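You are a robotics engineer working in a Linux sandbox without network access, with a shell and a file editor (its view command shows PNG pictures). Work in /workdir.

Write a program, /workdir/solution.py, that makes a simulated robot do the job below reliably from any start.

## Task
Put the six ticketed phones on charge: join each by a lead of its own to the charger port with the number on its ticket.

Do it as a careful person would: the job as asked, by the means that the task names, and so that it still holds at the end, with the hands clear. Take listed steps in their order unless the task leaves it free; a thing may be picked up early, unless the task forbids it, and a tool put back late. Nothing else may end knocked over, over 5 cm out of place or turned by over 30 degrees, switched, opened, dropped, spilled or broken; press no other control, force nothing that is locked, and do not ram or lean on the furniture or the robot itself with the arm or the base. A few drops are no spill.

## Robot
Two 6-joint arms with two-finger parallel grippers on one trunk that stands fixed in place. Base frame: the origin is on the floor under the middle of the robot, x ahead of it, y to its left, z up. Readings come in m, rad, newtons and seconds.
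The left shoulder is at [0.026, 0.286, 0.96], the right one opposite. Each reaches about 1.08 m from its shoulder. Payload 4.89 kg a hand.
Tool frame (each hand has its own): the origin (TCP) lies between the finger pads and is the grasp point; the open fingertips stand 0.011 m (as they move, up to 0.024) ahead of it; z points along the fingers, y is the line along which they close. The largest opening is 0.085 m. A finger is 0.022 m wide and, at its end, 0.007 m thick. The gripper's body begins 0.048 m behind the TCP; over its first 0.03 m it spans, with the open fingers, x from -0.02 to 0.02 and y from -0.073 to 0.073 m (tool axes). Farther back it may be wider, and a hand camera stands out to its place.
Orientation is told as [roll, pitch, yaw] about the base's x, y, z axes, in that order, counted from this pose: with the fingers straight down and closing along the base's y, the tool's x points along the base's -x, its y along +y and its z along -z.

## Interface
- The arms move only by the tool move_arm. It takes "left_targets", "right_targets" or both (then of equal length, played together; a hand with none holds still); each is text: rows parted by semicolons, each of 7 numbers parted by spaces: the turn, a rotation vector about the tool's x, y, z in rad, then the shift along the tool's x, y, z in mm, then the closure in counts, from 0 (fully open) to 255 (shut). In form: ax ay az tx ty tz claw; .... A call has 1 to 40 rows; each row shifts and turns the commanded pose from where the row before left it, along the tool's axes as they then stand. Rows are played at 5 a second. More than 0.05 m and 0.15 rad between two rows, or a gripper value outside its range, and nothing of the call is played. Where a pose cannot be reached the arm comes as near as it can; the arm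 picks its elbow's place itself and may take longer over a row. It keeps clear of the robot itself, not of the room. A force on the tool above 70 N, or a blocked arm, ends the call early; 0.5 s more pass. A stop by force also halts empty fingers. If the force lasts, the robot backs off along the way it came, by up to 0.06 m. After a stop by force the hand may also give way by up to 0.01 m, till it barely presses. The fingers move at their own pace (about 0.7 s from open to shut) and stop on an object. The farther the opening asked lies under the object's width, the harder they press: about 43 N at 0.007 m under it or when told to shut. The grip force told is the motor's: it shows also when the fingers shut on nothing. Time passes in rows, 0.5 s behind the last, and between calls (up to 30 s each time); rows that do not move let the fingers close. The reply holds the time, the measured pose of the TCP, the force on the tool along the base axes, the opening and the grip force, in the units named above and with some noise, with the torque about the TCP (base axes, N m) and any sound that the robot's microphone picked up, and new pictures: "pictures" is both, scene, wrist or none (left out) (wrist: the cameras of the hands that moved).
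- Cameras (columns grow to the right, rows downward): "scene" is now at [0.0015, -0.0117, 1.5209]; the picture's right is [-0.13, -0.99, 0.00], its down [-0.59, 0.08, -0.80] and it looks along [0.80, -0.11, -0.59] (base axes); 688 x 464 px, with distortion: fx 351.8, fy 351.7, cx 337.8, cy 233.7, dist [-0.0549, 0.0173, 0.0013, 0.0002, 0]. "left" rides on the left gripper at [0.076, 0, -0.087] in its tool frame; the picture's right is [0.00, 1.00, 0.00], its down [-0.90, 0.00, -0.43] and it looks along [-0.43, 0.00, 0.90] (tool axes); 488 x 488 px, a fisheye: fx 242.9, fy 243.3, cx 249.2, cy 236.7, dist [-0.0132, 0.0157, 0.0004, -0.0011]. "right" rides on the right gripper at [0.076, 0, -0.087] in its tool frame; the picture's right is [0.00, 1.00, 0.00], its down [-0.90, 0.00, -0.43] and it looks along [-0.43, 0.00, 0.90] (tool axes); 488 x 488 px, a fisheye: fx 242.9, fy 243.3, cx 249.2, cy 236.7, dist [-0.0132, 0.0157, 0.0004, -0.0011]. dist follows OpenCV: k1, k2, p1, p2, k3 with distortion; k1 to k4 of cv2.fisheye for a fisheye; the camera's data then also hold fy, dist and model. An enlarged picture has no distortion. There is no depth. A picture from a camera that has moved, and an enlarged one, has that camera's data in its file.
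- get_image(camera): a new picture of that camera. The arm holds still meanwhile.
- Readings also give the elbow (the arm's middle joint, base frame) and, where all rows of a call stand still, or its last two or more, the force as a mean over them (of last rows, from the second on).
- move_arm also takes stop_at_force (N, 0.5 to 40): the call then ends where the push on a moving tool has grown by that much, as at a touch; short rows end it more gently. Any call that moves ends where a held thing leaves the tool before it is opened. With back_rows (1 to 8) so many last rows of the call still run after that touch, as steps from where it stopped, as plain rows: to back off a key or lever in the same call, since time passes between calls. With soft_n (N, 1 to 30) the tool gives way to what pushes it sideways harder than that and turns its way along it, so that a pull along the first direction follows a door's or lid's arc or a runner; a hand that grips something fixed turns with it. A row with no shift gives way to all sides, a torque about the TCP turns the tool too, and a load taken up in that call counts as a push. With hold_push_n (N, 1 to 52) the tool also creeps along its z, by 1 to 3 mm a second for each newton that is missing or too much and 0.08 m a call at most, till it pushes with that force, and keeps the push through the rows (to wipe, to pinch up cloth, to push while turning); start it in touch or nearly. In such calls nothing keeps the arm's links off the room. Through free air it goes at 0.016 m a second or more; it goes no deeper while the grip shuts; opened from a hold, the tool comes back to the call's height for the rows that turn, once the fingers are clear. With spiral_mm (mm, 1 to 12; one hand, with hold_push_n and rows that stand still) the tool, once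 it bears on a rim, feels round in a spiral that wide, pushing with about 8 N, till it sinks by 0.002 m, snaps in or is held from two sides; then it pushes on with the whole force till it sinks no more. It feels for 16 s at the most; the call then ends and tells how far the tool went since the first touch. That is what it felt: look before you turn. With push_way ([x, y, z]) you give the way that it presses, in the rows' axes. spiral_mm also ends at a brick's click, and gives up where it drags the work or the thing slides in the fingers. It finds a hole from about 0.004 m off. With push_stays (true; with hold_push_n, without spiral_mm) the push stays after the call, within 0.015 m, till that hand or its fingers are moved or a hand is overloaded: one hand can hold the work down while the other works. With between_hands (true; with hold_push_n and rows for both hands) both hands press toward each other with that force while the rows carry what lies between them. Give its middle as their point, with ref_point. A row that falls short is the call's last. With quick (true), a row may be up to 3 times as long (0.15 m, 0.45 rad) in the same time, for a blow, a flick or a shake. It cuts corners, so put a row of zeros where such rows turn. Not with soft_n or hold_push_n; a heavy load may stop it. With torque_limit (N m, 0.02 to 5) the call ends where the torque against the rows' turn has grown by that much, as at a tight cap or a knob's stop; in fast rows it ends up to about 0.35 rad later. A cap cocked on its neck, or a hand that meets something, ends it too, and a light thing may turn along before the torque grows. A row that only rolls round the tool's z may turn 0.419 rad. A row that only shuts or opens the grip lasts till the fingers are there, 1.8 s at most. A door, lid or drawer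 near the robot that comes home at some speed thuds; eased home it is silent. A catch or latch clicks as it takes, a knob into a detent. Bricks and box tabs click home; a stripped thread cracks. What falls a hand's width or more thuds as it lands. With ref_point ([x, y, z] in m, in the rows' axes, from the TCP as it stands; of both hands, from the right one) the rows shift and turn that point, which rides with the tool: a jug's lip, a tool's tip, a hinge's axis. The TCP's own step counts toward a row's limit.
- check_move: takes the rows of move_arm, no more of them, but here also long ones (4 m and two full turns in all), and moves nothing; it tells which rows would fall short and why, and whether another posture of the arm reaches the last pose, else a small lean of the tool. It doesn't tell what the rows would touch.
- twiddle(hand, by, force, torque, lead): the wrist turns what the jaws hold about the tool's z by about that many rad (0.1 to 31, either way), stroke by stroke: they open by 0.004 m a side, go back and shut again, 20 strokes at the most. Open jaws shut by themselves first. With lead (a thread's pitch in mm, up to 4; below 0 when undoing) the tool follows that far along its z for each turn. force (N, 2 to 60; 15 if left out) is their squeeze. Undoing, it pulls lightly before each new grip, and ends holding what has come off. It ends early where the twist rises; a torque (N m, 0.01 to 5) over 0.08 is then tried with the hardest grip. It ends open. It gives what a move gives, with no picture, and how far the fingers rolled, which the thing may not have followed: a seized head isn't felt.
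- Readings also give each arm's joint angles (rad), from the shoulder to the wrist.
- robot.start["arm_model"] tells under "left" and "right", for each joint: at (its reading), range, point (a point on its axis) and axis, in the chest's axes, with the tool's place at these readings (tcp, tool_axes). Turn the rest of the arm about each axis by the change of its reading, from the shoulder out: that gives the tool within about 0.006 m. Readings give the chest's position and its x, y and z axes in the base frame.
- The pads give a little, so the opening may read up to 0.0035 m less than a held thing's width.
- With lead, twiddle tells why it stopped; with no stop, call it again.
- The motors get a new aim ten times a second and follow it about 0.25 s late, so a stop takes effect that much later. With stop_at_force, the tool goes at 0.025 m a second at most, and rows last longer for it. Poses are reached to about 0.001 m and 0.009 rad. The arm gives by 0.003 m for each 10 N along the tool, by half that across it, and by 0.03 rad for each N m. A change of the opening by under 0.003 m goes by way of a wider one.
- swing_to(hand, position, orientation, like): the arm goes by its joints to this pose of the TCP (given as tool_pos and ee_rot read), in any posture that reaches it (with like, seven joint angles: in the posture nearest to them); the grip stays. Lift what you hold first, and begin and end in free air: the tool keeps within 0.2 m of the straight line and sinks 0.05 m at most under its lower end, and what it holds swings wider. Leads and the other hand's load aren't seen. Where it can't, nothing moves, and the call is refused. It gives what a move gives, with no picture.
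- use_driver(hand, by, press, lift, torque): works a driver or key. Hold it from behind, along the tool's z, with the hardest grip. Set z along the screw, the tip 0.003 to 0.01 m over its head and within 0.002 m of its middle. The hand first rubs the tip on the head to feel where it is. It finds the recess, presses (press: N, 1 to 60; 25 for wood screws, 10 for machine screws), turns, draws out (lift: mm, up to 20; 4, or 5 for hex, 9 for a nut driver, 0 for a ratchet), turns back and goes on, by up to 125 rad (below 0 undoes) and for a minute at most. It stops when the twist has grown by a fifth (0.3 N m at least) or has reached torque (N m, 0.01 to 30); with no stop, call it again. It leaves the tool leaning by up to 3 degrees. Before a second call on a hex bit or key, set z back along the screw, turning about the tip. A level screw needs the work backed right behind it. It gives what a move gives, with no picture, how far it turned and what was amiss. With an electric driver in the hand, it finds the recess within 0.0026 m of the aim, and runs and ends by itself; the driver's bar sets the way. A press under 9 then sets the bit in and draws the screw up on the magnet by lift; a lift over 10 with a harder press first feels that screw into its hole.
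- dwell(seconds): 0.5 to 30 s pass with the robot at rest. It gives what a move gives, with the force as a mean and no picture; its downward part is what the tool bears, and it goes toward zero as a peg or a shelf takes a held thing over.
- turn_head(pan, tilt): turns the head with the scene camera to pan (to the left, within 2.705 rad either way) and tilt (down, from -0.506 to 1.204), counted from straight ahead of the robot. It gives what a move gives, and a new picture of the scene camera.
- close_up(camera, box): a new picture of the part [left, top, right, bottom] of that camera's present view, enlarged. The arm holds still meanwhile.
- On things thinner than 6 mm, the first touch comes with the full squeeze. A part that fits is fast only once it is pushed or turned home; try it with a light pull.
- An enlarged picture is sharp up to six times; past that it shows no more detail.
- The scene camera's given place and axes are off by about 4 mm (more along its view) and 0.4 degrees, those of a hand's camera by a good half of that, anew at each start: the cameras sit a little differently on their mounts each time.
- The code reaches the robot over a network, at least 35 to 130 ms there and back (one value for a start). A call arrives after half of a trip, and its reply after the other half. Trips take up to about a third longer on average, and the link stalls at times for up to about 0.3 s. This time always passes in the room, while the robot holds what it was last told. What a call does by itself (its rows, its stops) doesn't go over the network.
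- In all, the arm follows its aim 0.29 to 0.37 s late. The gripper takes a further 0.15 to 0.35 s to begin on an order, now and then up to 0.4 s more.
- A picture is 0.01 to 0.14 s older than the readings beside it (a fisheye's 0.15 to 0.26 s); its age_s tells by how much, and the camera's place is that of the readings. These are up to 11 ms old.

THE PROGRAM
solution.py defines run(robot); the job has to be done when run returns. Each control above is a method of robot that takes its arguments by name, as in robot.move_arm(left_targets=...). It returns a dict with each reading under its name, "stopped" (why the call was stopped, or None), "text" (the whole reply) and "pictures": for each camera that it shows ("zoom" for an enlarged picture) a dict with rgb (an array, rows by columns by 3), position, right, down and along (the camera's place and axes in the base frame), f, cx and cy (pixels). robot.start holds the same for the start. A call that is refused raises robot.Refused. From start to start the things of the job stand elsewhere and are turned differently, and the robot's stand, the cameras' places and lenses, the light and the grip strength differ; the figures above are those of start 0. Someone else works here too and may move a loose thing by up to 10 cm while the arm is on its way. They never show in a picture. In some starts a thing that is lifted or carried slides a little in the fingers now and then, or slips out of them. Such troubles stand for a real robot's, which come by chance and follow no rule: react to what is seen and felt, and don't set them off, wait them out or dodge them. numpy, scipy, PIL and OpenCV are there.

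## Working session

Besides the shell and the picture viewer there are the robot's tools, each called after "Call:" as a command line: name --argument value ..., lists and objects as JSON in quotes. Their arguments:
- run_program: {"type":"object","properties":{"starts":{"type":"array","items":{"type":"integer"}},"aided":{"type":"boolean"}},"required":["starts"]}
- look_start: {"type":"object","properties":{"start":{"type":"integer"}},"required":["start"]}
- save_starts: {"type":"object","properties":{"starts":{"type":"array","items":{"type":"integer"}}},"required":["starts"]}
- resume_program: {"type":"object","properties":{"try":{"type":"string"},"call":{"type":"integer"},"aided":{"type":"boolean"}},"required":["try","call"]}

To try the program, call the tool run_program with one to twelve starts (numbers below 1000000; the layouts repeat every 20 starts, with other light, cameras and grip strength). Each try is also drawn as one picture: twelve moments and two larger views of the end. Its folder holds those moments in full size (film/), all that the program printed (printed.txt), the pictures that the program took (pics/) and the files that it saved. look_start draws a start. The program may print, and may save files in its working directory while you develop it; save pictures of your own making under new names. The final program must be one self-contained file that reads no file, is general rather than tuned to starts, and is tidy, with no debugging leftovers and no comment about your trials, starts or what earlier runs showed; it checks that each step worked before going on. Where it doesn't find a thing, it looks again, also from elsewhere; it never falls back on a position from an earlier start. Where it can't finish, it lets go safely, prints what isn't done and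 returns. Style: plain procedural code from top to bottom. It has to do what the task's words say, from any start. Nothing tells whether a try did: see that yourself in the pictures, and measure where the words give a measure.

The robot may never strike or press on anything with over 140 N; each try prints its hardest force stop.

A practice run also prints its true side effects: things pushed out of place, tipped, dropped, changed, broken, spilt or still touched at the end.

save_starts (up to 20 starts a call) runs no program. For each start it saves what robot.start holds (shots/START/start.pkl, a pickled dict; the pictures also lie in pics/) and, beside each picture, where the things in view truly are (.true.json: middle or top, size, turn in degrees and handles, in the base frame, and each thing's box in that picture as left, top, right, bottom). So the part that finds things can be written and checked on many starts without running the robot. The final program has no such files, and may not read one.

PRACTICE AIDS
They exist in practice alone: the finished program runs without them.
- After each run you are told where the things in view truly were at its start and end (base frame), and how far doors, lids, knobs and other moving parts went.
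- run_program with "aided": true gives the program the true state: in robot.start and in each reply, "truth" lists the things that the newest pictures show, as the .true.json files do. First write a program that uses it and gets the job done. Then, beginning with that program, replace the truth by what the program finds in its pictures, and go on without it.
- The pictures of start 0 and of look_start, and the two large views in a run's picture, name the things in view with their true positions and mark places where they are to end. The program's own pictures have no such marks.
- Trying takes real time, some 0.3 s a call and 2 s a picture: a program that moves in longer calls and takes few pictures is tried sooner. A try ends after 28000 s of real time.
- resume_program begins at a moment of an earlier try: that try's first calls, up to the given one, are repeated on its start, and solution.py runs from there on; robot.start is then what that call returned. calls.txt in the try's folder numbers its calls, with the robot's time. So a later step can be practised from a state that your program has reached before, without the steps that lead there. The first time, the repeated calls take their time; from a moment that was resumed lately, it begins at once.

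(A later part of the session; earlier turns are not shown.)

View /workdir/work/all0.png

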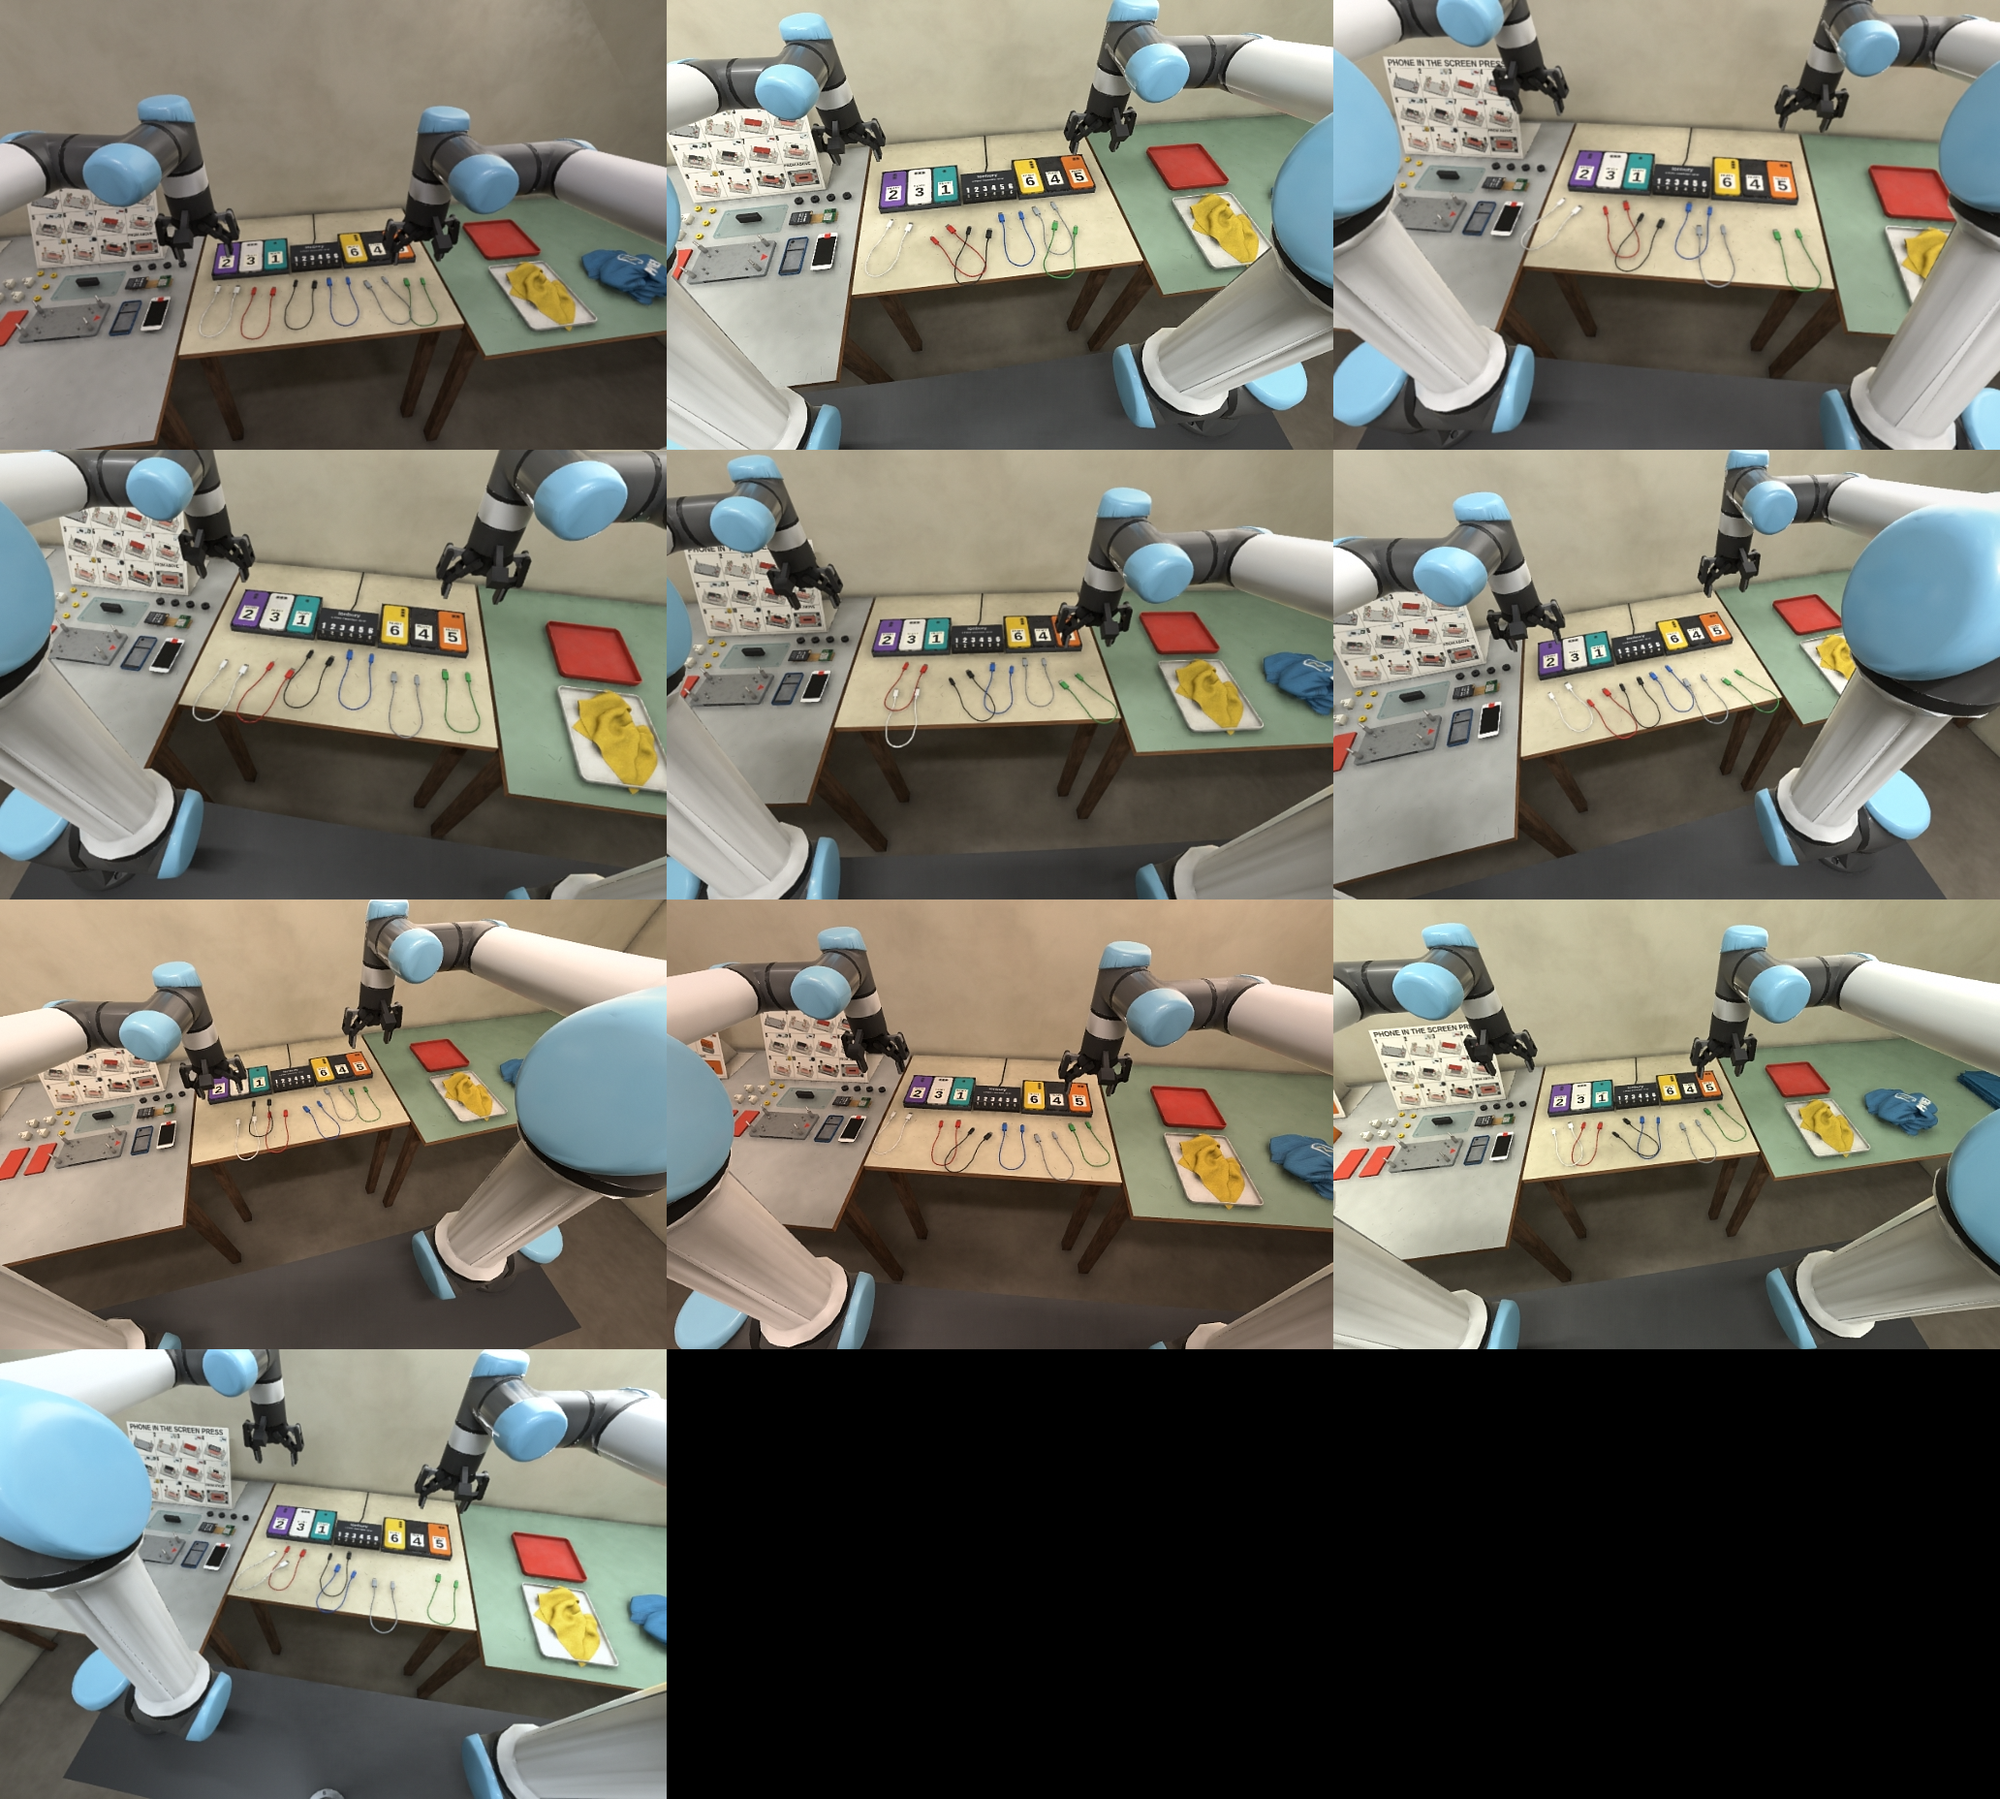

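View /workdir/work/all1.png

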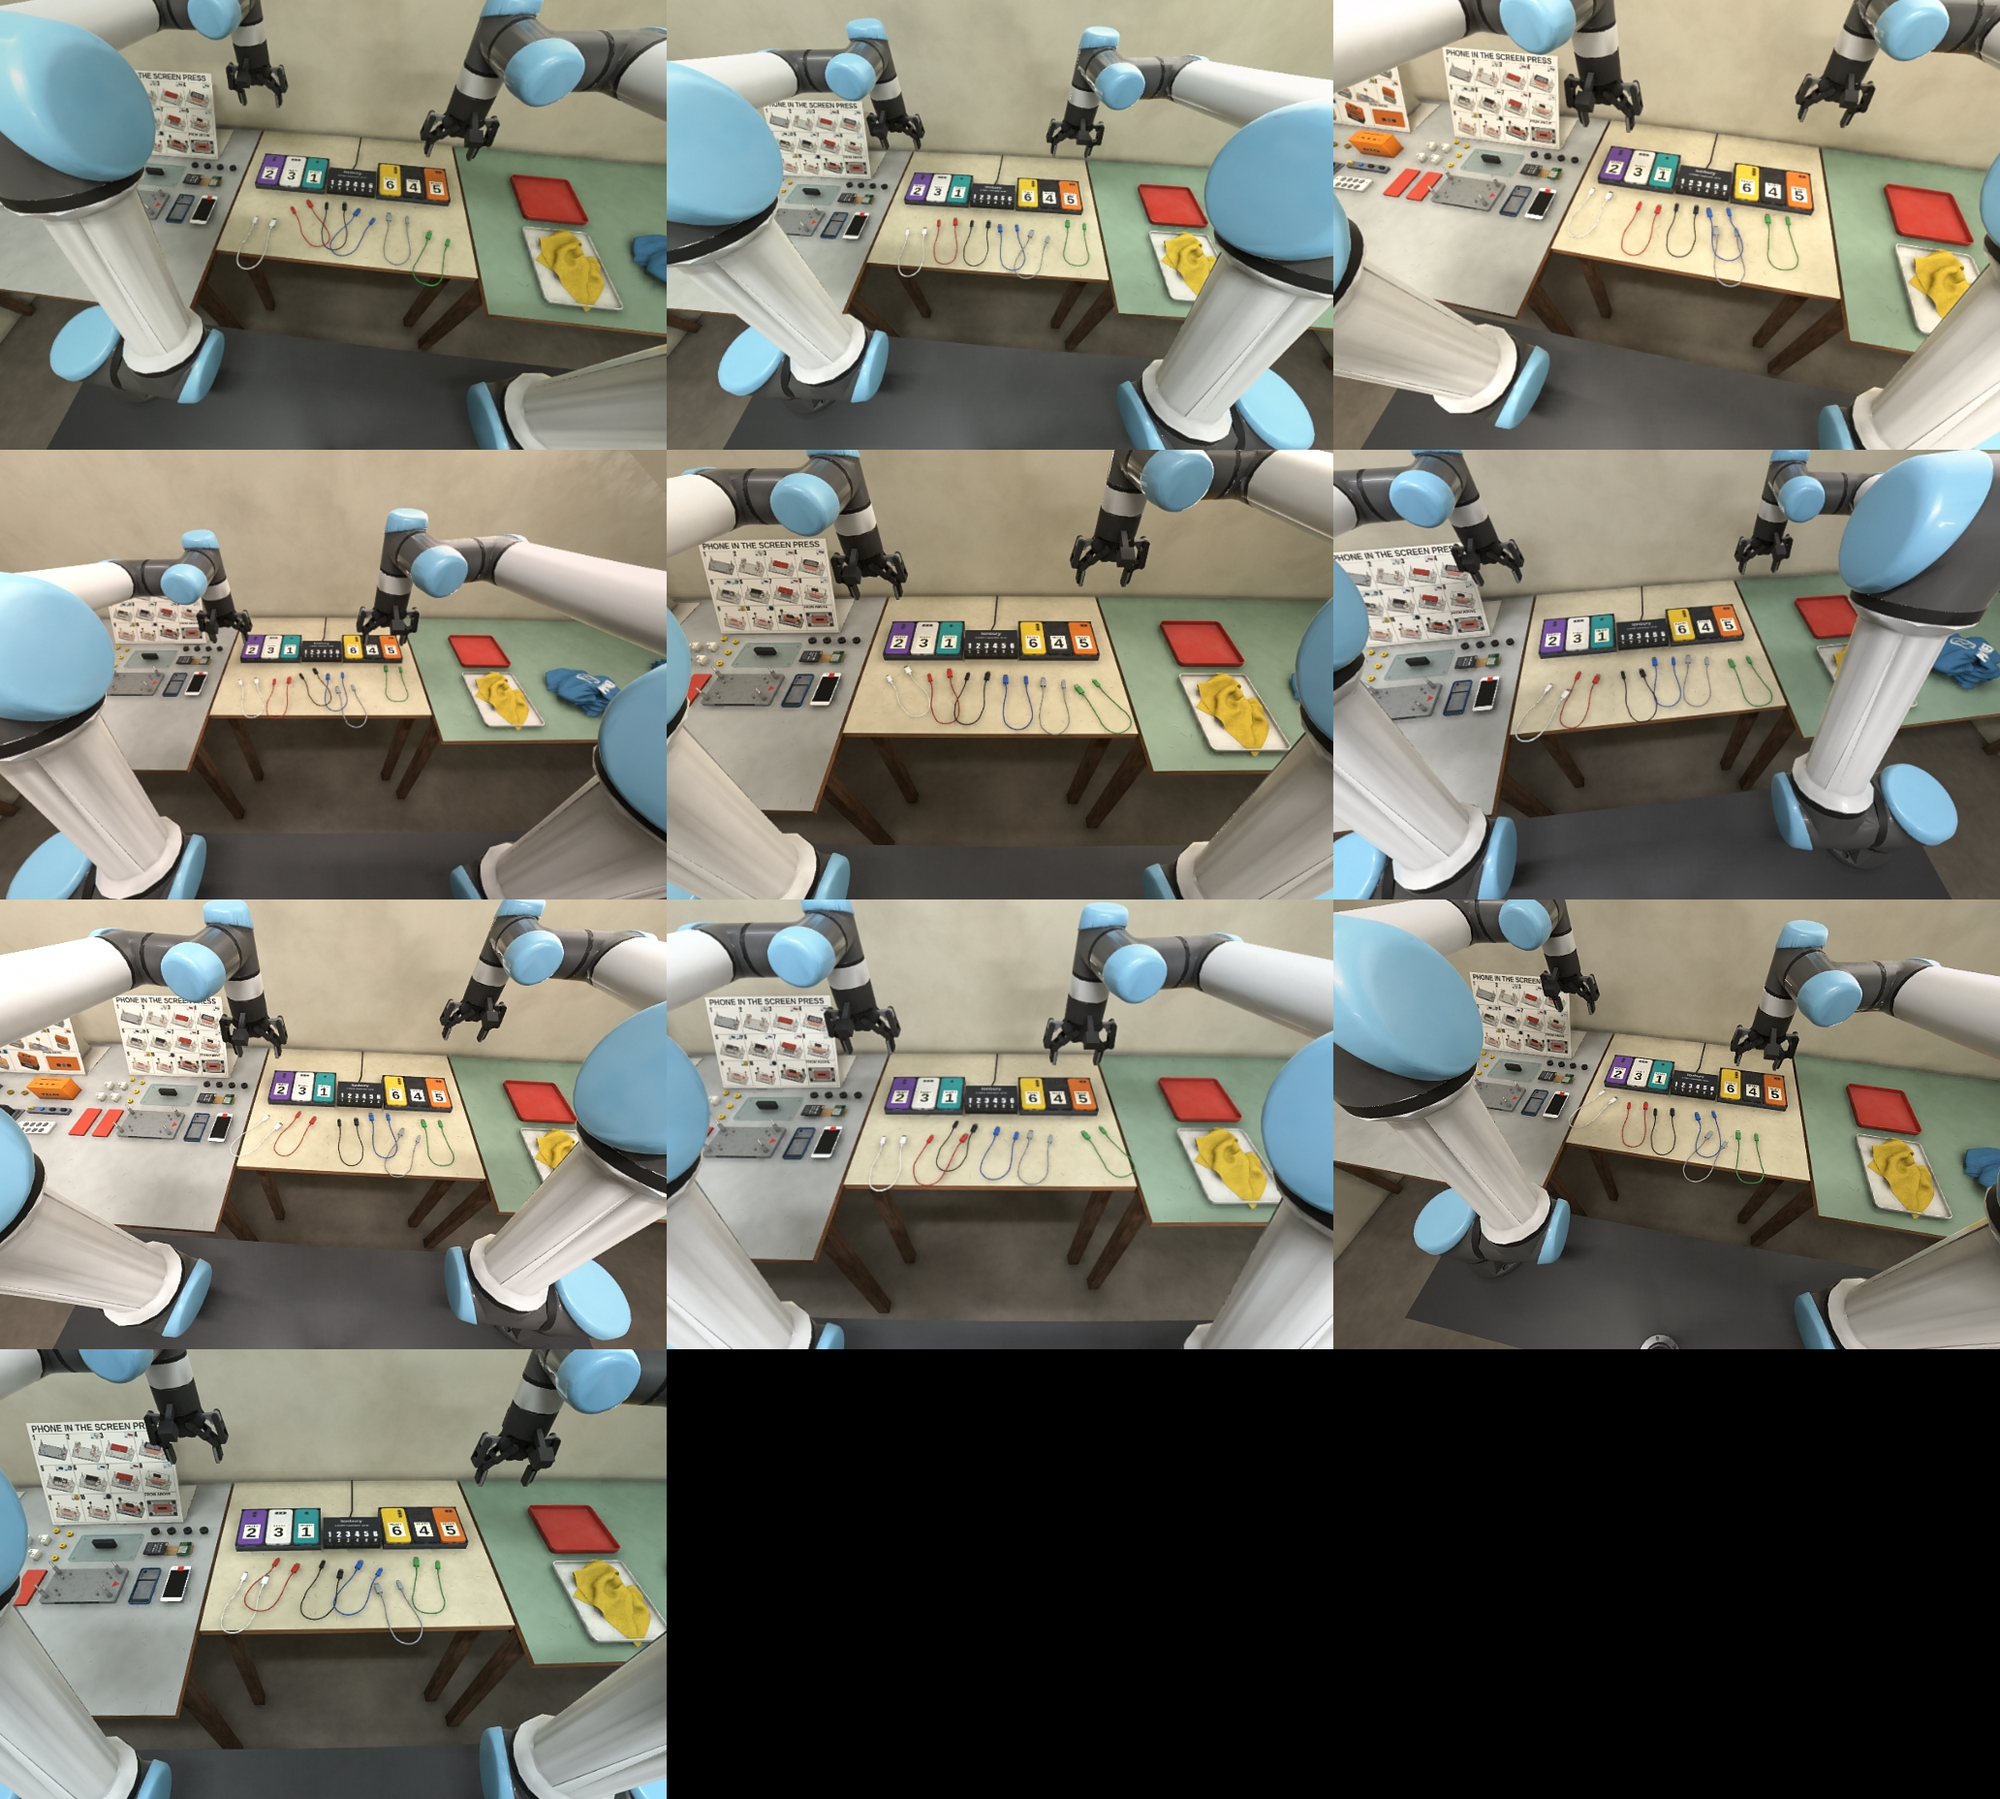

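View /workdir/work/z0.png

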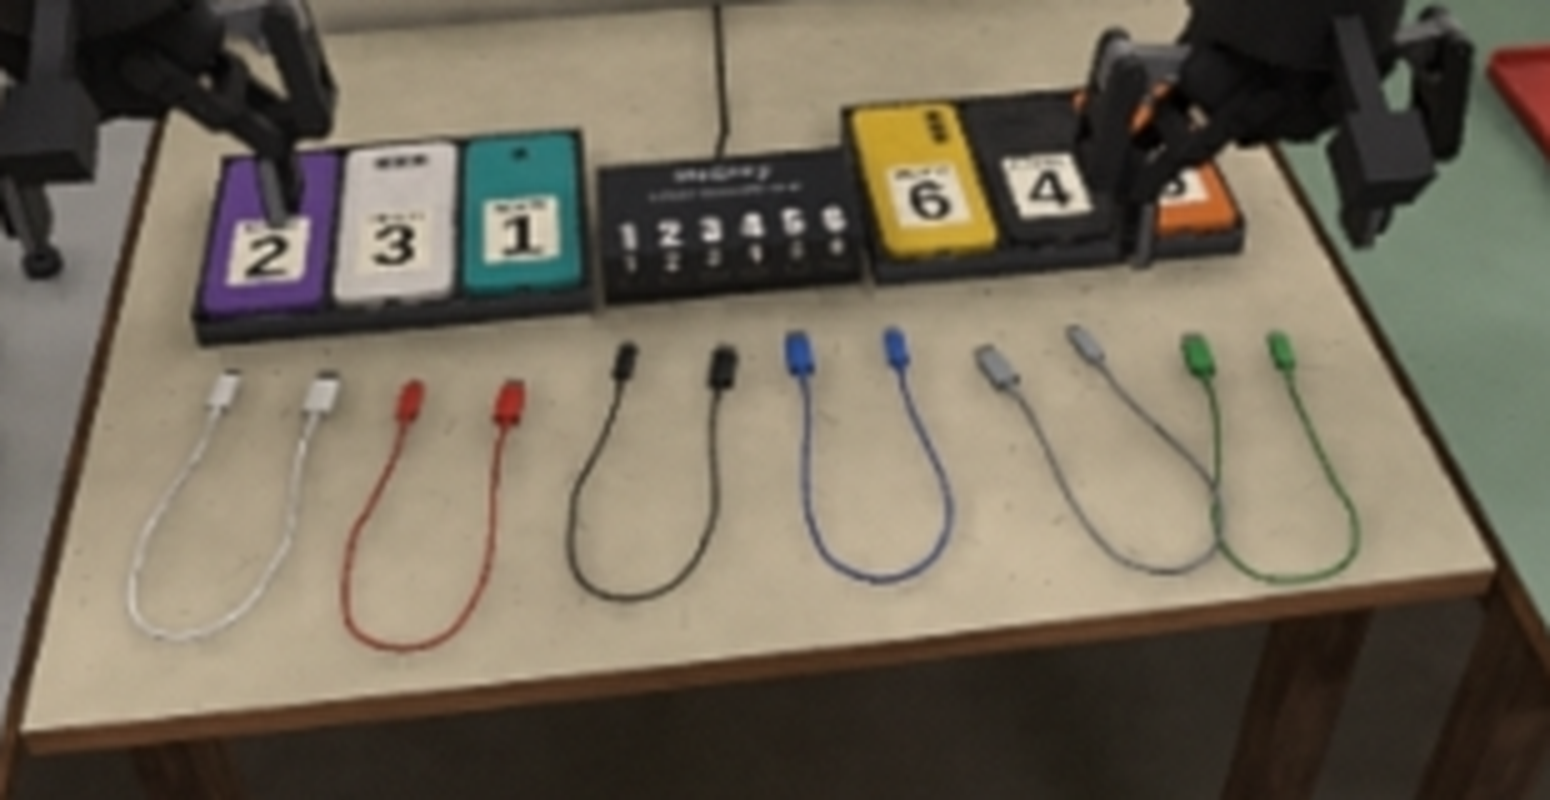

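```bash
cd /workdir; python3 -c "
import json,glob,pickle
import numpy as np
for i in range(20):
    T={}
    for f in glob.glob(f'shots/{i}/pics/*.true.json'):
        for t in json.load(open(f))['things']: T[t['name']]=t
    s=pickle.load(open(f'shots/{i}/start.pkl','rb'))
    print(i, 'cam',np.round(s['pictures']['scene']['position'],2), round(s['pictures']['scene']['f']), round(s['pictures']['left']['f']), round(s['pictures']['right']['f']),'L',s['left_tool_pos'],s['left_ee_rot'],'R',s['right_tool_pos'],s['right_ee_rot'], s['chest position'])
    print('   ',' | '.join('%s %.3f %.3f %.3f %d'%(n.split()[0][0]+n.split()[1][:3],*t['centre'],t['yaw']+90) for n,t in T.items() if 'large' in n))
"; cat shots/1/pics/000_scene.true.json | python3 -c "
import json,sys
d=json.load(sys.stdin)
print([t['name'] for t in d['things']])"
```

```text
0 cam [ 0.   -0.01  1.52] 352 243 243 L [0.5366, 0.1626, 1.0836] [0.0, 0.0, 0.0] R [0.4961, -0.2609, 1.0612] [0.0, 0.0, 0.0] [0.0, -0.0, 0.9601]
    lwhi 0.756 0.170 0.744 -12 | lred 0.737 0.058 0.744 -10 | lbla 0.750 -0.070 0.744 -14 | lblu 0.755 -0.118 0.744 -1 | lgre 0.727 -0.236 0.744 17
1 cam [-0.01 -0.01  1.5 ] 340 243 243 L [0.6128, 0.2304, 1.0007] [0.0, 0.0, 0.0] R [0.5451, -0.3086, 1.0264] [0.0, 0.0, 0.0] [-0.0001, 0.0, 0.9601]
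    lwhi 0.593 0.163 0.744 -22 | lred 0.572 0.040 0.744 35 | lbla 0.541 -0.066 0.744 -15 | lblu 0.594 -0.110 0.744 2 | lgre 0.605 -0.218 0.744 15
2 cam [-0.01  0.01  1.5 ] 359 243 243 L [0.6124, 0.3334, 1.0619] [0.0, 0.0, 0.0] R [0.6741, -0.2594, 1.0047] [0.0, 0.0, 0.0] [-0.0, -0.0001, 0.96]
    lwhi 0.587 0.308 0.744 -28 | lred 0.615 0.168 0.744 20 | lbla 0.560 0.065 0.744 -17 | lblu 0.624 -0.010 0.744 -7 | lgre 0.544 -0.042 0.744 4
3 cam [-0.01  0.01  1.5 ] 368 243 243 L [0.5708, 0.3272, 1.0195] [0.0, 0.0, 0.0] R [0.5337, -0.1721, 1.0621] [0.0, 0.0, 0.0] [0.0001, -0.0001, 0.9602]
    lwhi 0.525 0.322 0.744 -11 | lred 0.531 0.197 0.744 -18 | lbla 0.590 0.099 0.744 -17 | lblu 0.620 0.049 0.744 -1 | lgre 0.562 -0.075 0.744 2
4 cam [-0.01 -0.    1.5 ] 347 243 243 L [0.6449, 0.3831, 1.0372] [0.0, 0.0, 0.0] R [0.5131, -0.2254, 1.0167] [0.0, 0.0, 0.0] [-0.0001, 0.0, 0.9601]
    lwhi 0.607 0.193 0.744 0 | lred 0.700 0.181 0.744 -15 | lbla 0.673 0.039 0.744 29 | lblu 0.699 -0.029 0.744 -6 | lgre 0.715 -0.131 0.744 1
5 cam [-0.01 -0.02  1.5 ] 320 243 243 L [0.5469, 0.1233, 1.0407] [0.0, 0.0, 0.002] R [0.5939, -0.3435, 1.0629] [0.0, 0.0, 0.0] [-0.0001, -0.0001, 0.9597]
    lwhi 0.659 0.111 0.744 23 | lred 0.605 -0.003 0.744 26 | lbla 0.622 -0.113 0.744 10 | lblu 0.631 -0.159 0.744 20 | lgre 0.576 -0.255 0.744 8
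6 cam [-0.01 -0.02  1.5 ] 283 243 243 L [0.5467, 0.1244, 1.0264] [0.0, 0.0, 0.0] R [0.5615, -0.2731, 1.1018] [0.0, 0.0, 0.0] [0.0002, 0.0001, 0.9599]
    lwhi 0.691 0.084 0.744 -1 | lred 0.692 -0.032 0.744 -8 | lbla 0.765 0.022 0.744 -7 | lblu 0.694 -0.112 0.744 22 | lgre 0.770 -0.210 0.744 12
7 cam [-0.01  0.01  1.5 ] 315 243 243 L [0.5733, 0.33, 1.0592] [0.0, 0.0, 0.0] R [0.5362, -0.1629, 1.053] [0.0, 0.0, 0.0] [-0.0001, 0.0001, 0.9598]
    lwhi 0.712 0.368 0.744 -8 | lred 0.692 0.190 0.744 0 | lbla 0.645 0.084 0.744 -32 | lblu 0.689 0.031 0.744 0 | lgre 0.646 -0.079 0.744 18
8 cam [-0.01 -0.01  1.5 ] 289 243 243 L [0.5958, 0.2731, 1.0873] [0.0, 0.0, 0.0] R [0.5111, -0.2301, 1.0828] [0.0, 0.0, 0.0] [-0.0001, 0.0001, 0.9602]
    lwhi 0.703 0.215 0.744 18 | lred 0.688 0.109 0.744 -12 | lbla 0.696 0.011 0.744 35 | lblu 0.694 -0.045 0.745 -4 | lgre 0.641 -0.186 0.744 10
9 cam [-0.01  0.01  1.5 ] 288 243 243 L [0.6203, 0.2501, 1.0943] [0.0, 0.0, 0.0] R [0.5335, -0.1721, 1.0729] [0.0, 0.0, 0.0] [-0.0, -0.0002, 0.9599]
    lwhi 0.546 0.254 0.745 -39 | lred 0.605 0.200 0.744 -10 | lbla 0.621 0.037 0.744 -1 | lblu 0.559 0.069 0.744 -12 | lgre 0.517 -0.060 0.744 3
10 cam [-0.01  0.01  1.5 ] 299 243 243 L [0.6676, 0.2713, 1.0758] [0.0, 0.0, 0.0] R [0.5253, -0.1946, 1.0721] [0.0, 0.0, 0.0] [0.0, -0.0001, 0.9601]
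    lwhi 0.515 0.253 0.744 -5 | lred 0.610 0.148 0.744 31 | lbla 0.612 0.031 0.744 3 | lblu 0.593 -0.012 0.745 -25 | lgre 0.585 -0.117 0.744 -3
11 cam [-0.01  0.01  1.5 ] 276 243 243 L [0.6182, 0.3191, 1.0419] [0.0, 0.0, 0.001] R [0.642, -0.1626, 1.0299] [0.0, 0.0, 0.002] [-0.0, -0.0001, 0.96]
    lwhi 0.534 0.292 0.744 6 | lred 0.587 0.191 0.744 8 | lbla 0.585 0.071 0.744 -1 | lblu 0.570 0.028 0.744 9 | lgre 0.555 -0.080 0.745 -19
12 cam [-0.01  0.01  1.5 ] 331 243 243 L [0.5125, 0.2269, 1.0959] [0.0, 0.0, 0.0] R [0.6666, -0.2266, 1.0664] [0.0, 0.0, 0.0] [0.0002, -0.0001, 0.9601]
    lwhi 0.612 0.300 0.744 -9 | lred 0.588 0.139 0.744 -5 | lbla 0.610 0.025 0.744 1 | lblu 0.607 -0.015 0.744 15 | lgre 0.543 -0.041 0.744 8
13 cam [-0.   -0.    1.51] 280 243 243 L [0.6308, 0.2854, 1.0093] [0.0, 0.0, 0.0] R [0.5399, -0.1506, 1.0756] [0.0, 0.0, 0.0] [-0.0001, 0.0002, 0.9601]
    lwhi 0.704 0.265 0.744 20 | lred 0.710 0.140 0.744 -4 | lbla 0.759 0.039 0.744 25 | lblu 0.728 -0.011 0.745 -3 | lgre 0.660 -0.048 0.744 11
14 cam [-0.01 -0.    1.5 ] 344 243 243 L [0.6037, 0.2599, 1.068] [0.0, 0.0, 0.0] R [0.6065, -0.2248, 1.1] [0.0, 0.0, 0.0] [-0.0002, 0.0, 0.96]
    lwhi 0.665 0.266 0.744 33 | lred 0.653 0.138 0.744 11 | lbla 0.642 0.025 0.744 -10 | lblu 0.629 -0.029 0.744 0 | lgre 0.618 -0.138 0.744 -5
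15 cam [-0.01 -0.01  1.5 ] 317 243 243 L [0.6651, 0.3108, 1.0446] [0.0, 0.0, 0.0] R [0.6988, -0.3694, 0.9939] [-0.002, 0.0, 0.002] [-0.0003, -0.0, 0.9599]
    lwhi 0.510 0.211 0.744 -30 | lred 0.555 0.120 0.744 -21 | lbla 0.561 -0.022 0.745 13 | lblu 0.601 -0.063 0.744 0 | lgre 0.597 -0.169 0.744 -12
16 cam [-0.01  0.    1.5 ] 286 243 243 L [0.5256, 0.1949, 1.0848] [0.0, 0.0, 0.0] R [0.6373, -0.3273, 1.0814] [0.0, 0.0, 0.0] [-0.0001, 0.0, 0.96]
    lwhi 0.556 0.200 0.744 -37 | lred 0.591 0.080 0.744 -24 | lbla 0.594 -0.073 0.744 6 | lblu 0.619 -0.126 0.744 7 | lgre 0.558 -0.226 0.745 -25
17 cam [-0.01  0.    1.51] 354 243 243 L [0.6271, 0.2774, 1.0798] [0.0, 0.0, 0.0] R [0.6192, -0.1727, 1.0589] [0.0, 0.0, 0.0] [-0.0, -0.0001, 0.96]
    lwhi 0.651 0.272 0.744 0 | lred 0.660 0.095 0.744 -25 | lbla 0.701 0.066 0.744 -17 | lblu 0.689 -0.002 0.744 -15 | lgre 0.675 -0.102 0.744 -14
18 cam [-0.01  0.01  1.5 ] 280 243 243 L [0.63, 0.3673, 1.0824] [0.0, 0.0, 0.0] R [0.5447, -0.1325, 1.0382] [0.0, 0.0, 0.0] [0.0, 0.0002, 0.96]
    lwhi 0.597 0.299 0.744 -29 | lred 0.592 0.176 0.744 8 | lbla 0.582 0.077 0.744 9 | lblu 0.577 -0.012 0.744 20 | lgre 0.506 -0.056 0.744 -25
19 cam [-0.01 -0.    1.5 ] 371 243 243 L [0.6398, 0.2561, 1.0971] [0.0, 0.0, 0.0] R [0.5747, -0.3555, 1.0825] [0.0, 0.0, 0.0] [0.0001, 0.0, 0.9601]
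    lwhi 0.598 0.157 0.744 -14 | lred 0.640 0.077 0.744 -24 | lbla 0.617 -0.046 0.745 -12 | lblu 0.649 -0.100 0.744 -28 | lgre 0.564 -0.145 0.744 12
['white charging lead', 'large white plug', 'small white plug', 'red charging lead', 'large red plug', 'small red plug', 'black charging lead', 'large black plug', 'small black plug', 'blue charging lead', 'large blue plug', 'small blue plug', 'grey charging lead', 'large grey plug', 'small grey plug', 'green charging lead']
```

```bash
cd /workdir; cat > work/base.py <<'EOF'
import numpy as np, cv2, pickle
from scipy.spatial.transform import Rotation as Rot
R0 = np.diag([-1.0, 1.0, -1.0])
def rot_of(rpy): return Rot.from_euler('xyz', rpy).as_matrix() @ R0
class Arm:
    pass
CMD = {}
def init(robot):
    for h in ('left','right'):
        CMD[h] = dict(p=np.array(robot.start[h+'_tool_pos'],float), R=rot_of(robot.start[h+'_ee_rot']), c=0)
def rows_to(h, p, R, c=None, step=0.045, astep=0.13, n=None):
    s = CMD[h]; p=np.array(p,float)
    if c is None: c=s['c']
    rv = Rot.from_matrix(s['R'].T @ R).as_rotvec()
    if n is None: n = max(1, int(np.ceil(np.linalg.norm(p-s['p'])/step)), int(np.ceil(np.linalg.norm(rv)/astep)))
    rows=[]; Rc=s['R']; d=(p-s['p'])/n
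    for i in range(n):
        t = Rc.T@d*1000
        rows.append('%.5f %.5f %.5f %.3f %.3f %.3f %d'%(*(rv/n),*t,c))
        Rc = Rc@Rot.from_rotvec(rv/n).as_matrix()
    s.update(p=p,R=R,c=c)
    return rows
def go(robot,h,p,R=None,c=None,step=0.045,n=None,**kw):
    if R is None: R=CMD[h]['R']
    r=robot.move_arm(**{h+'_targets':';'.join(rows_to(h,p,R,c,step,n=n))},**kw)
    return r
def brief(r,h):
    return 't=%.1f p=%s rot=%s F=%s M=%s op=%.4f gf=%.1f stop=%s'%(r['time'],r[h+'_tool_pos'],r[h+'_ee_rot'],r[h+'_force'],r[h+'_moment'],r[h+'_opening'],r[h+'_grip_force'],r['stopped'])
EOF
cat work/base.py > solution.py; cat >> solution.py <<'EOF'
def run(robot):
    init(robot)
    r=robot.close_up(camera='scene',box=[230,130,500,260]); print(r['text'])
    print({k:v for k,v in r['pictures']['zoom'].items() if k!='rgb'})
    r=robot.close_up(camera='scene',box=[310,150,420,230])
    r=go(robot,'right',[0.5,-0.35,1.05])
    r=go(robot,'left',[0.62,0.10,0.90],pictures='wrist'); print(r['text']); print(CMD['left'])
    r=go(robot,'left',[0.62,0.07,0.82],rot_of([0,-0.5,0]),pictures='wrist'); print(r['text']); print(CMD['left'])
    r=robot.close_up(camera='left',box=[150,150,350,350]); print(r['text'])
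    print({k:v for k,v in r['pictures']['zoom'].items() if k!='rgb'})
    r=go(robot,'left',[0.66,0.07,0.79],rot_of([0,0,0]),pictures='both'); print(r['text']); print(CMD['left'])
    r=robot.close_up(camera='left',box=[150,200,350,400])
    r=go(robot,'left',[0.66,0.07,0.79],c=255,pictures='wrist'); print(r['text']); print(CMD['left'])
    r=go(robot,'left',[0.69,0.25,0.79],c=170,pictures='wrist'); print(r['text']); print(CMD['left'])
    r=robot.close_up(camera='left',box=[150,200,350,400])
EOF
```

```text
(no output)
```

Call:
run_program --starts '[3]'

```text
start 3: the program ran to its end; ended at 11 s after 11 calls; force stops 2, the hardest at 74 N; side effects: none; picture: runs/002_start3/film.png
truly, at the start (base frame, m): white charging lead middle [0.431, 0.37, 0.742]; large white plug middle [0.525, 0.322, 0.744], turned -101.0 degrees; small white plug middle [0.535, 0.381, 0.743], turned -101.0 degrees; red charging lead middle [0.444, 0.257, 0.742]; large red plug middle [0.531, 0.197, 0.744], turned -108.0 degrees; small red plug middle [0.548, 0.255, 0.743], turned -108.0 degrees; black charging lead middle [0.501, 0.154, 0.742]; large black plug middle [0.59, 0.099, 0.744], turned -107.0 degrees; small black plug middle [0.606, 0.157, 0.743], turned -107.0 degrees; blue charging lead middle [0.518, 0.021, 0.742]; large blue plug middle [0.62, 0.049, 0.744], turned -91.0 degrees; small blue plug middle [0.617, -0.011, 0.743], turned -91.0 degrees; grey charging lead middle [0.462, -0.108, 0.742]; large grey plug middle [0.562, -0.075, 0.744], turned -88.0 degrees; small grey plug middle [0.562, -0.135, 0.743], turned -88.0 degrees; green charging lead middle [0.492, -0.245, 0.742]
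truly, at the end (base frame, m): white charging lead middle [0.431, 0.37, 0.742]; large white plug middle [0.525, 0.322, 0.744], turned -101.0 degrees; small white plug middle [0.535, 0.381, 0.743], turned -101.0 degrees; red charging lead middle [0.444, 0.257, 0.742]; large red plug middle [0.531, 0.197, 0.744], turned -108.0 degrees; small red plug middle [0.548, 0.255, 0.743], turned -108.0 degrees; black charging lead middle [0.501, 0.154, 0.742]; large black plug middle [0.59, 0.099, 0.744], turned -107.0 degrees; small black plug middle [0.606, 0.157, 0.743], turned -107.0 degrees; blue charging lead middle [0.518, 0.021, 0.742]; large blue plug middle [0.62, 0.049, 0.744], turned -91.0 degrees; small blue plug middle [0.617, -0.011, 0.743], turned -91.0 degrees; grey charging lead middle [0.462, -0.108, 0.742]; large grey plug middle [0.562, -0.075, 0.744], turned -88.0 degrees; small grey plug middle [0.562, -0.135, 0.743], turned -88.0 degrees; green charging lead middle [0.492, -0.245, 0.742]
0, 0.0001], [-0.0008, -0.0001, 1.0]]
head pan, tilt: [0.164, 0.923]
{'p': array([0.66, 0.07, 0.79]), 'R': array([[-1.,  0.,  0.],
       [ 0.,  1.,  0.],
       [ 0.,  0., -1.]]), 'c': 0}
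time: 8.9
left_tool_pos: [0.6543, 0.0692, 0.7949]
left_ee_rot: [0.002, 0.021, 0.0]
left_force: [-1.7, 0.3, 0.8]
left_mean force: [-21.96, 1.37, 16.08]
left_moment: [0.02, 0.02, 0.01]
left_opening: 0.0
left_grip_force: 18.4
left_joint angles: [0.337, 0.705, 0.0, 1.541, 2.225, 1.566, 0.337]
left_elbow: [0.3166, 0.3249, 1.2818]
right_tool_pos: [0.5, -0.3499, 1.0501]
right_ee_rot: [0.0, 0.0, 0.0]
right_force: [-1.5, 0.9, 1.7]
right_mean force: [0.1, -0.09, 0.08]
right_moment: [-0.01, -0.03, -0.07]
right_opening: 0.0851
right_grip_force: 0.1
right_joint angles: [-0.148, -0.134, 0.0, 1.934, 1.799, 1.571, -0.148]
right_elbow: [0.0042, -0.406, 1.3779]
left joints allow a turn about the tool's z of: [3.316, -2.618]
chest position: [-0.0001, -0.0001, 0.9598]
chest axes: [[1.0, 0.0, 0.0001], [0.0, 1.0, 0.0], [-0.0001, 0.0, 1.0]]
head pan, tilt: [0.164, 0.923]
stops so far: 1, the hardest at 70 N
stopped in row 1 (left hand): the force on the tool passed its limit at 70 N (the readings are from after the stop); the commanded pose is now the measured one
{'p': array([0.66, 0.07, 0.79]), 'R': array([[-1.,  0.,  0.],
       [ 0.,  1.,  0.],
       [ 0.,  0., -1.]]), 'c': 255}
time: 10.4
left_tool_pos: [0.6543, 0.1538, 0.7866]
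left_ee_rot: [-0.009, 0.037, -0.017]
left_force: [-3.8, -0.8, 1.8]
left_moment: [-0.03, -0.04, -0.05]
left_opening: 0.0261
left_grip_force: 0.2
left_joint angles: [0.208, 0.649, 0.0, 1.669, 2.285, 1.555, 0.19]
left_elbow: [0.3106, 0.362, 1.2984]
right_tool_pos: [0.5005, -0.3492, 1.0501]
right_ee_rot: [0.0, 0.0, 0.002]
right_force: [-0.5, -0.3, -0.5]
right_moment: [0.02, -0.02, 0.02]
right_opening: 0.0851
right_grip_force: 0.0
right_joint angles: [-0.147, -0.133, 0.0, 1.932, 1.799, 1.571, -0.147]
right_elbow: [0.0042, -0.406, 1.3779]
left joints allow a turn about the tool's z of: [3.142, -2.793]
chest position: [-0.0001, -0.0001, 0.9598]
chest axes: [[1.0, 0.0001, 0.0002], [-0.0001, 1.0, 0.0001], [-0.0002, -0.0001, 1.0]]
head pan, tilt: [0.164, 0.923]
stops so far: 2, the hardest at 74 N
stopped in row 5 (left hand): the force on the tool passed its limit at 74 N (the readings are from after the stop); the commanded pose is now the measured one
{'p': array([0.69, 0.25, 0.79]), 'R': array([[-1.,  0.,  0.],
       [ 0.,  1.,  0.],
       [ 0.,  0., -1.]]), 'c': 170}
```

```bash
cd /workdir/runs/002_start3; ls . pics film; cat calls.txt | cut -c1-200; grep -v -E "joint|elbow|chest|right_|head" printed.txt | cut -c1-300 | head -60
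```

```text
.:
calls.txt
film
film.png
pics
printed.txt
solution.py

film:
00_0s.png
01_0s.png
02_5s.png
03_5s.png
04_5s.png
05_5s.png
06_7s.png
07_7s.png
08_7s.png
09_7s.png
10_11s.png
11_11s.png

pics:
000_left.json
000_left.png
000_right.json
000_right.png
000_scene.json
000_scene.png
001_zoom.json
001_zoom.png
002_zoom.json
002_zoom.png
004_left.json
004_left.png
005_left.json
005_left.png
007_zoom.json
007_zoom.png
008_left.json
008_left.png
008_scene.json
008_scene.png
009_zoom.json
009_zoom.png
010_left.json
010_left.png
011_left.json
011_left.png
012_zoom.json
012_zoom.png
1 0.1 s close_up
2 0.1 s close_up
3 1.8 s move_arm
4 3.6 s move_arm
5 5.1 s move_arm
6 5.2 s close_up
7 6.6 s move_arm
8 6.7 s close_up
9 8.9 s move_arm
10 10.4 s move_arm
11 10.6 s close_up
2.52 times; it has an f, cx and cy of its own
{'position': array([-0.012 ,  0.0122,  1.4974]), 'right': array([ 0.1632, -0.9866,  0.    ]), 'down': array([-0.7865, -0.1301, -0.6037]), 'along': array([ 0.5956,  0.0985, -0.7972]), 'f': 926.6, 'cx': 273.7, 'cy': 328.5, 'age_s': 0.082}
time: 3.6
left_tool_pos: [0.6193, 0.0997, 0.8995]
left_ee_rot: [0.003, 0.002, 0.0]
left_force: [-0.7, 0.7, 0.1]
left_moment: [0.0, -0.07, 0.01]
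left_opening: 0.0851
left_grip_force: 0.1
{'p': array([0.62, 0.1 , 0.9 ]), 'R': array([[-1.,  0.,  0.],
       [ 0.,  1.,  0.],
       [ 0.,  0., -1.]]), 'c': 0}
time: 5.1
left_tool_pos: [0.6195, 0.0697, 0.821]
left_ee_rot: [0.0, -0.497, 0.002]
left_force: [0.1, 0.1, -0.3]
left_moment: [-0.01, -0.03, 0.0]
left_opening: 0.0851
left_grip_force: 0.0
{'p': array([0.62, 0.07, 0.82]), 'R': array([[-0.87758256,  0.        ,  0.47942554],
       [ 0.        ,  1.        ,  0.        ],
       [-0.47942554,  0.        , -0.87758256]]), 'c': 0}
2.11 times; it has an f, cx and cy of its own
{'position': array([0.5119, 0.0696, 0.8606]), 'right': array([-7.e-04,  1.e+00, -1.e-04]), 'down': array([5.875e-01, 5.000e-04, 8.093e-01]), 'along': array([ 8.093e-01,  5.000e-04, -5.875e-01]), 'f': 512.5, 'cx': 241.6, 'cy': 207.5, 'age_s': 0.177}
time: 6.6
left_tool_pos: [0.6542, 0.0691, 0.7944]
left_ee_rot: [0.002, 0.009, 0.0]
left_force: [-21.5, 2.2, 10.8]
left_moment: [-0.02, 0.0, -0.24]
left_opening: 0.0855
left_grip_force: 1.1
{'p': array([0.66, 0.07, 0.79]), 'R': array([[-1.,  0.,  0.],
       [ 0.,  1.,  0.],
       [ 0.,  0., -1.]]), 'c': 0}
time: 8.9
left_tool_pos: [0.6543, 0.0692, 0.7949]
left_ee_rot: [0.002, 0.021, 0.0]
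left_force: [-1.7, 0.3, 0.8]
left_mean force: [-21.96, 1.37, 16.08]
left_moment: [0.02, 0.02, 0.01]
left_opening: 0.0
left_grip_force: 18.4
stops so far: 1, the hardest at 70 N
stopped in row 1 (left hand): the force on the tool passed its limit at 70 N (the readings are from after the stop); the commanded pose is now the measured one
{'p': array([0.66, 0.07, 0.79]), 'R': array([[-1.,  0.,  0.],
       [ 0.,  1.,  0.],
       [ 0.,  0., -1.]]), 'c': 255}
time: 10.4
left_tool_pos: [0.6543, 0.1538, 0.7866]
left_ee_rot: [-0.009, 0.037, -0.017]
left_force: [-3.8, -0.8, 1.8]
left_moment: [-0.03, -0.04, -0.05]
left_opening: 0.0261
left_grip_force: 0.2
stops so far: 2, the hardest at 74 N
stopped in row 5 (left hand): the force on the tool passed its limit at 74 N (the readings are from after the stop); the commanded pose is now the measured one
{'p': array([0.69, 0.25, 0.79]), 'R': array([[-1.,  0.,  0.],
       [ 0.,  1.,  0.],
       [ 0.,  0., -1.]]), 'c': 170}
```

```bash
cd /workdir; cat > work/mont.py <<'EOF'
import sys
from PIL import Image, ImageDraw
out=sys.argv[1]; cols=int(sys.argv[2]); H=int(sys.argv[3]); fs=sys.argv[4:]
ims=[]
for f in fs:
    im=Image.open(f).convert('RGB'); im=im.resize((int(im.width*H/im.height),H),Image.LANCZOS)
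    ImageDraw.Draw(im).text((3,3),f.split('/')[-1],fill=(255,0,255)); ims.append(im)
rows=[ims[i:i+cols] for i in range(0,len(ims),cols)]
W=Image.new('RGB',(max(sum(i.width for i in r) for r in rows),H*len(rows)))
for j,r in enumerate(rows):
    x=0
    for i in r: W.paste(i,(x,j*H)); x+=i.width
W.save(out)
EOF
cd runs/002_start3/pics; python3 /workdir/work/mont.py /workdir/work/m.png 3 488 002_zoom.png 004_left.png 005_left.png 007_zoom.png 008_left.png 009_zoom.png
```

```text
(no output)
```

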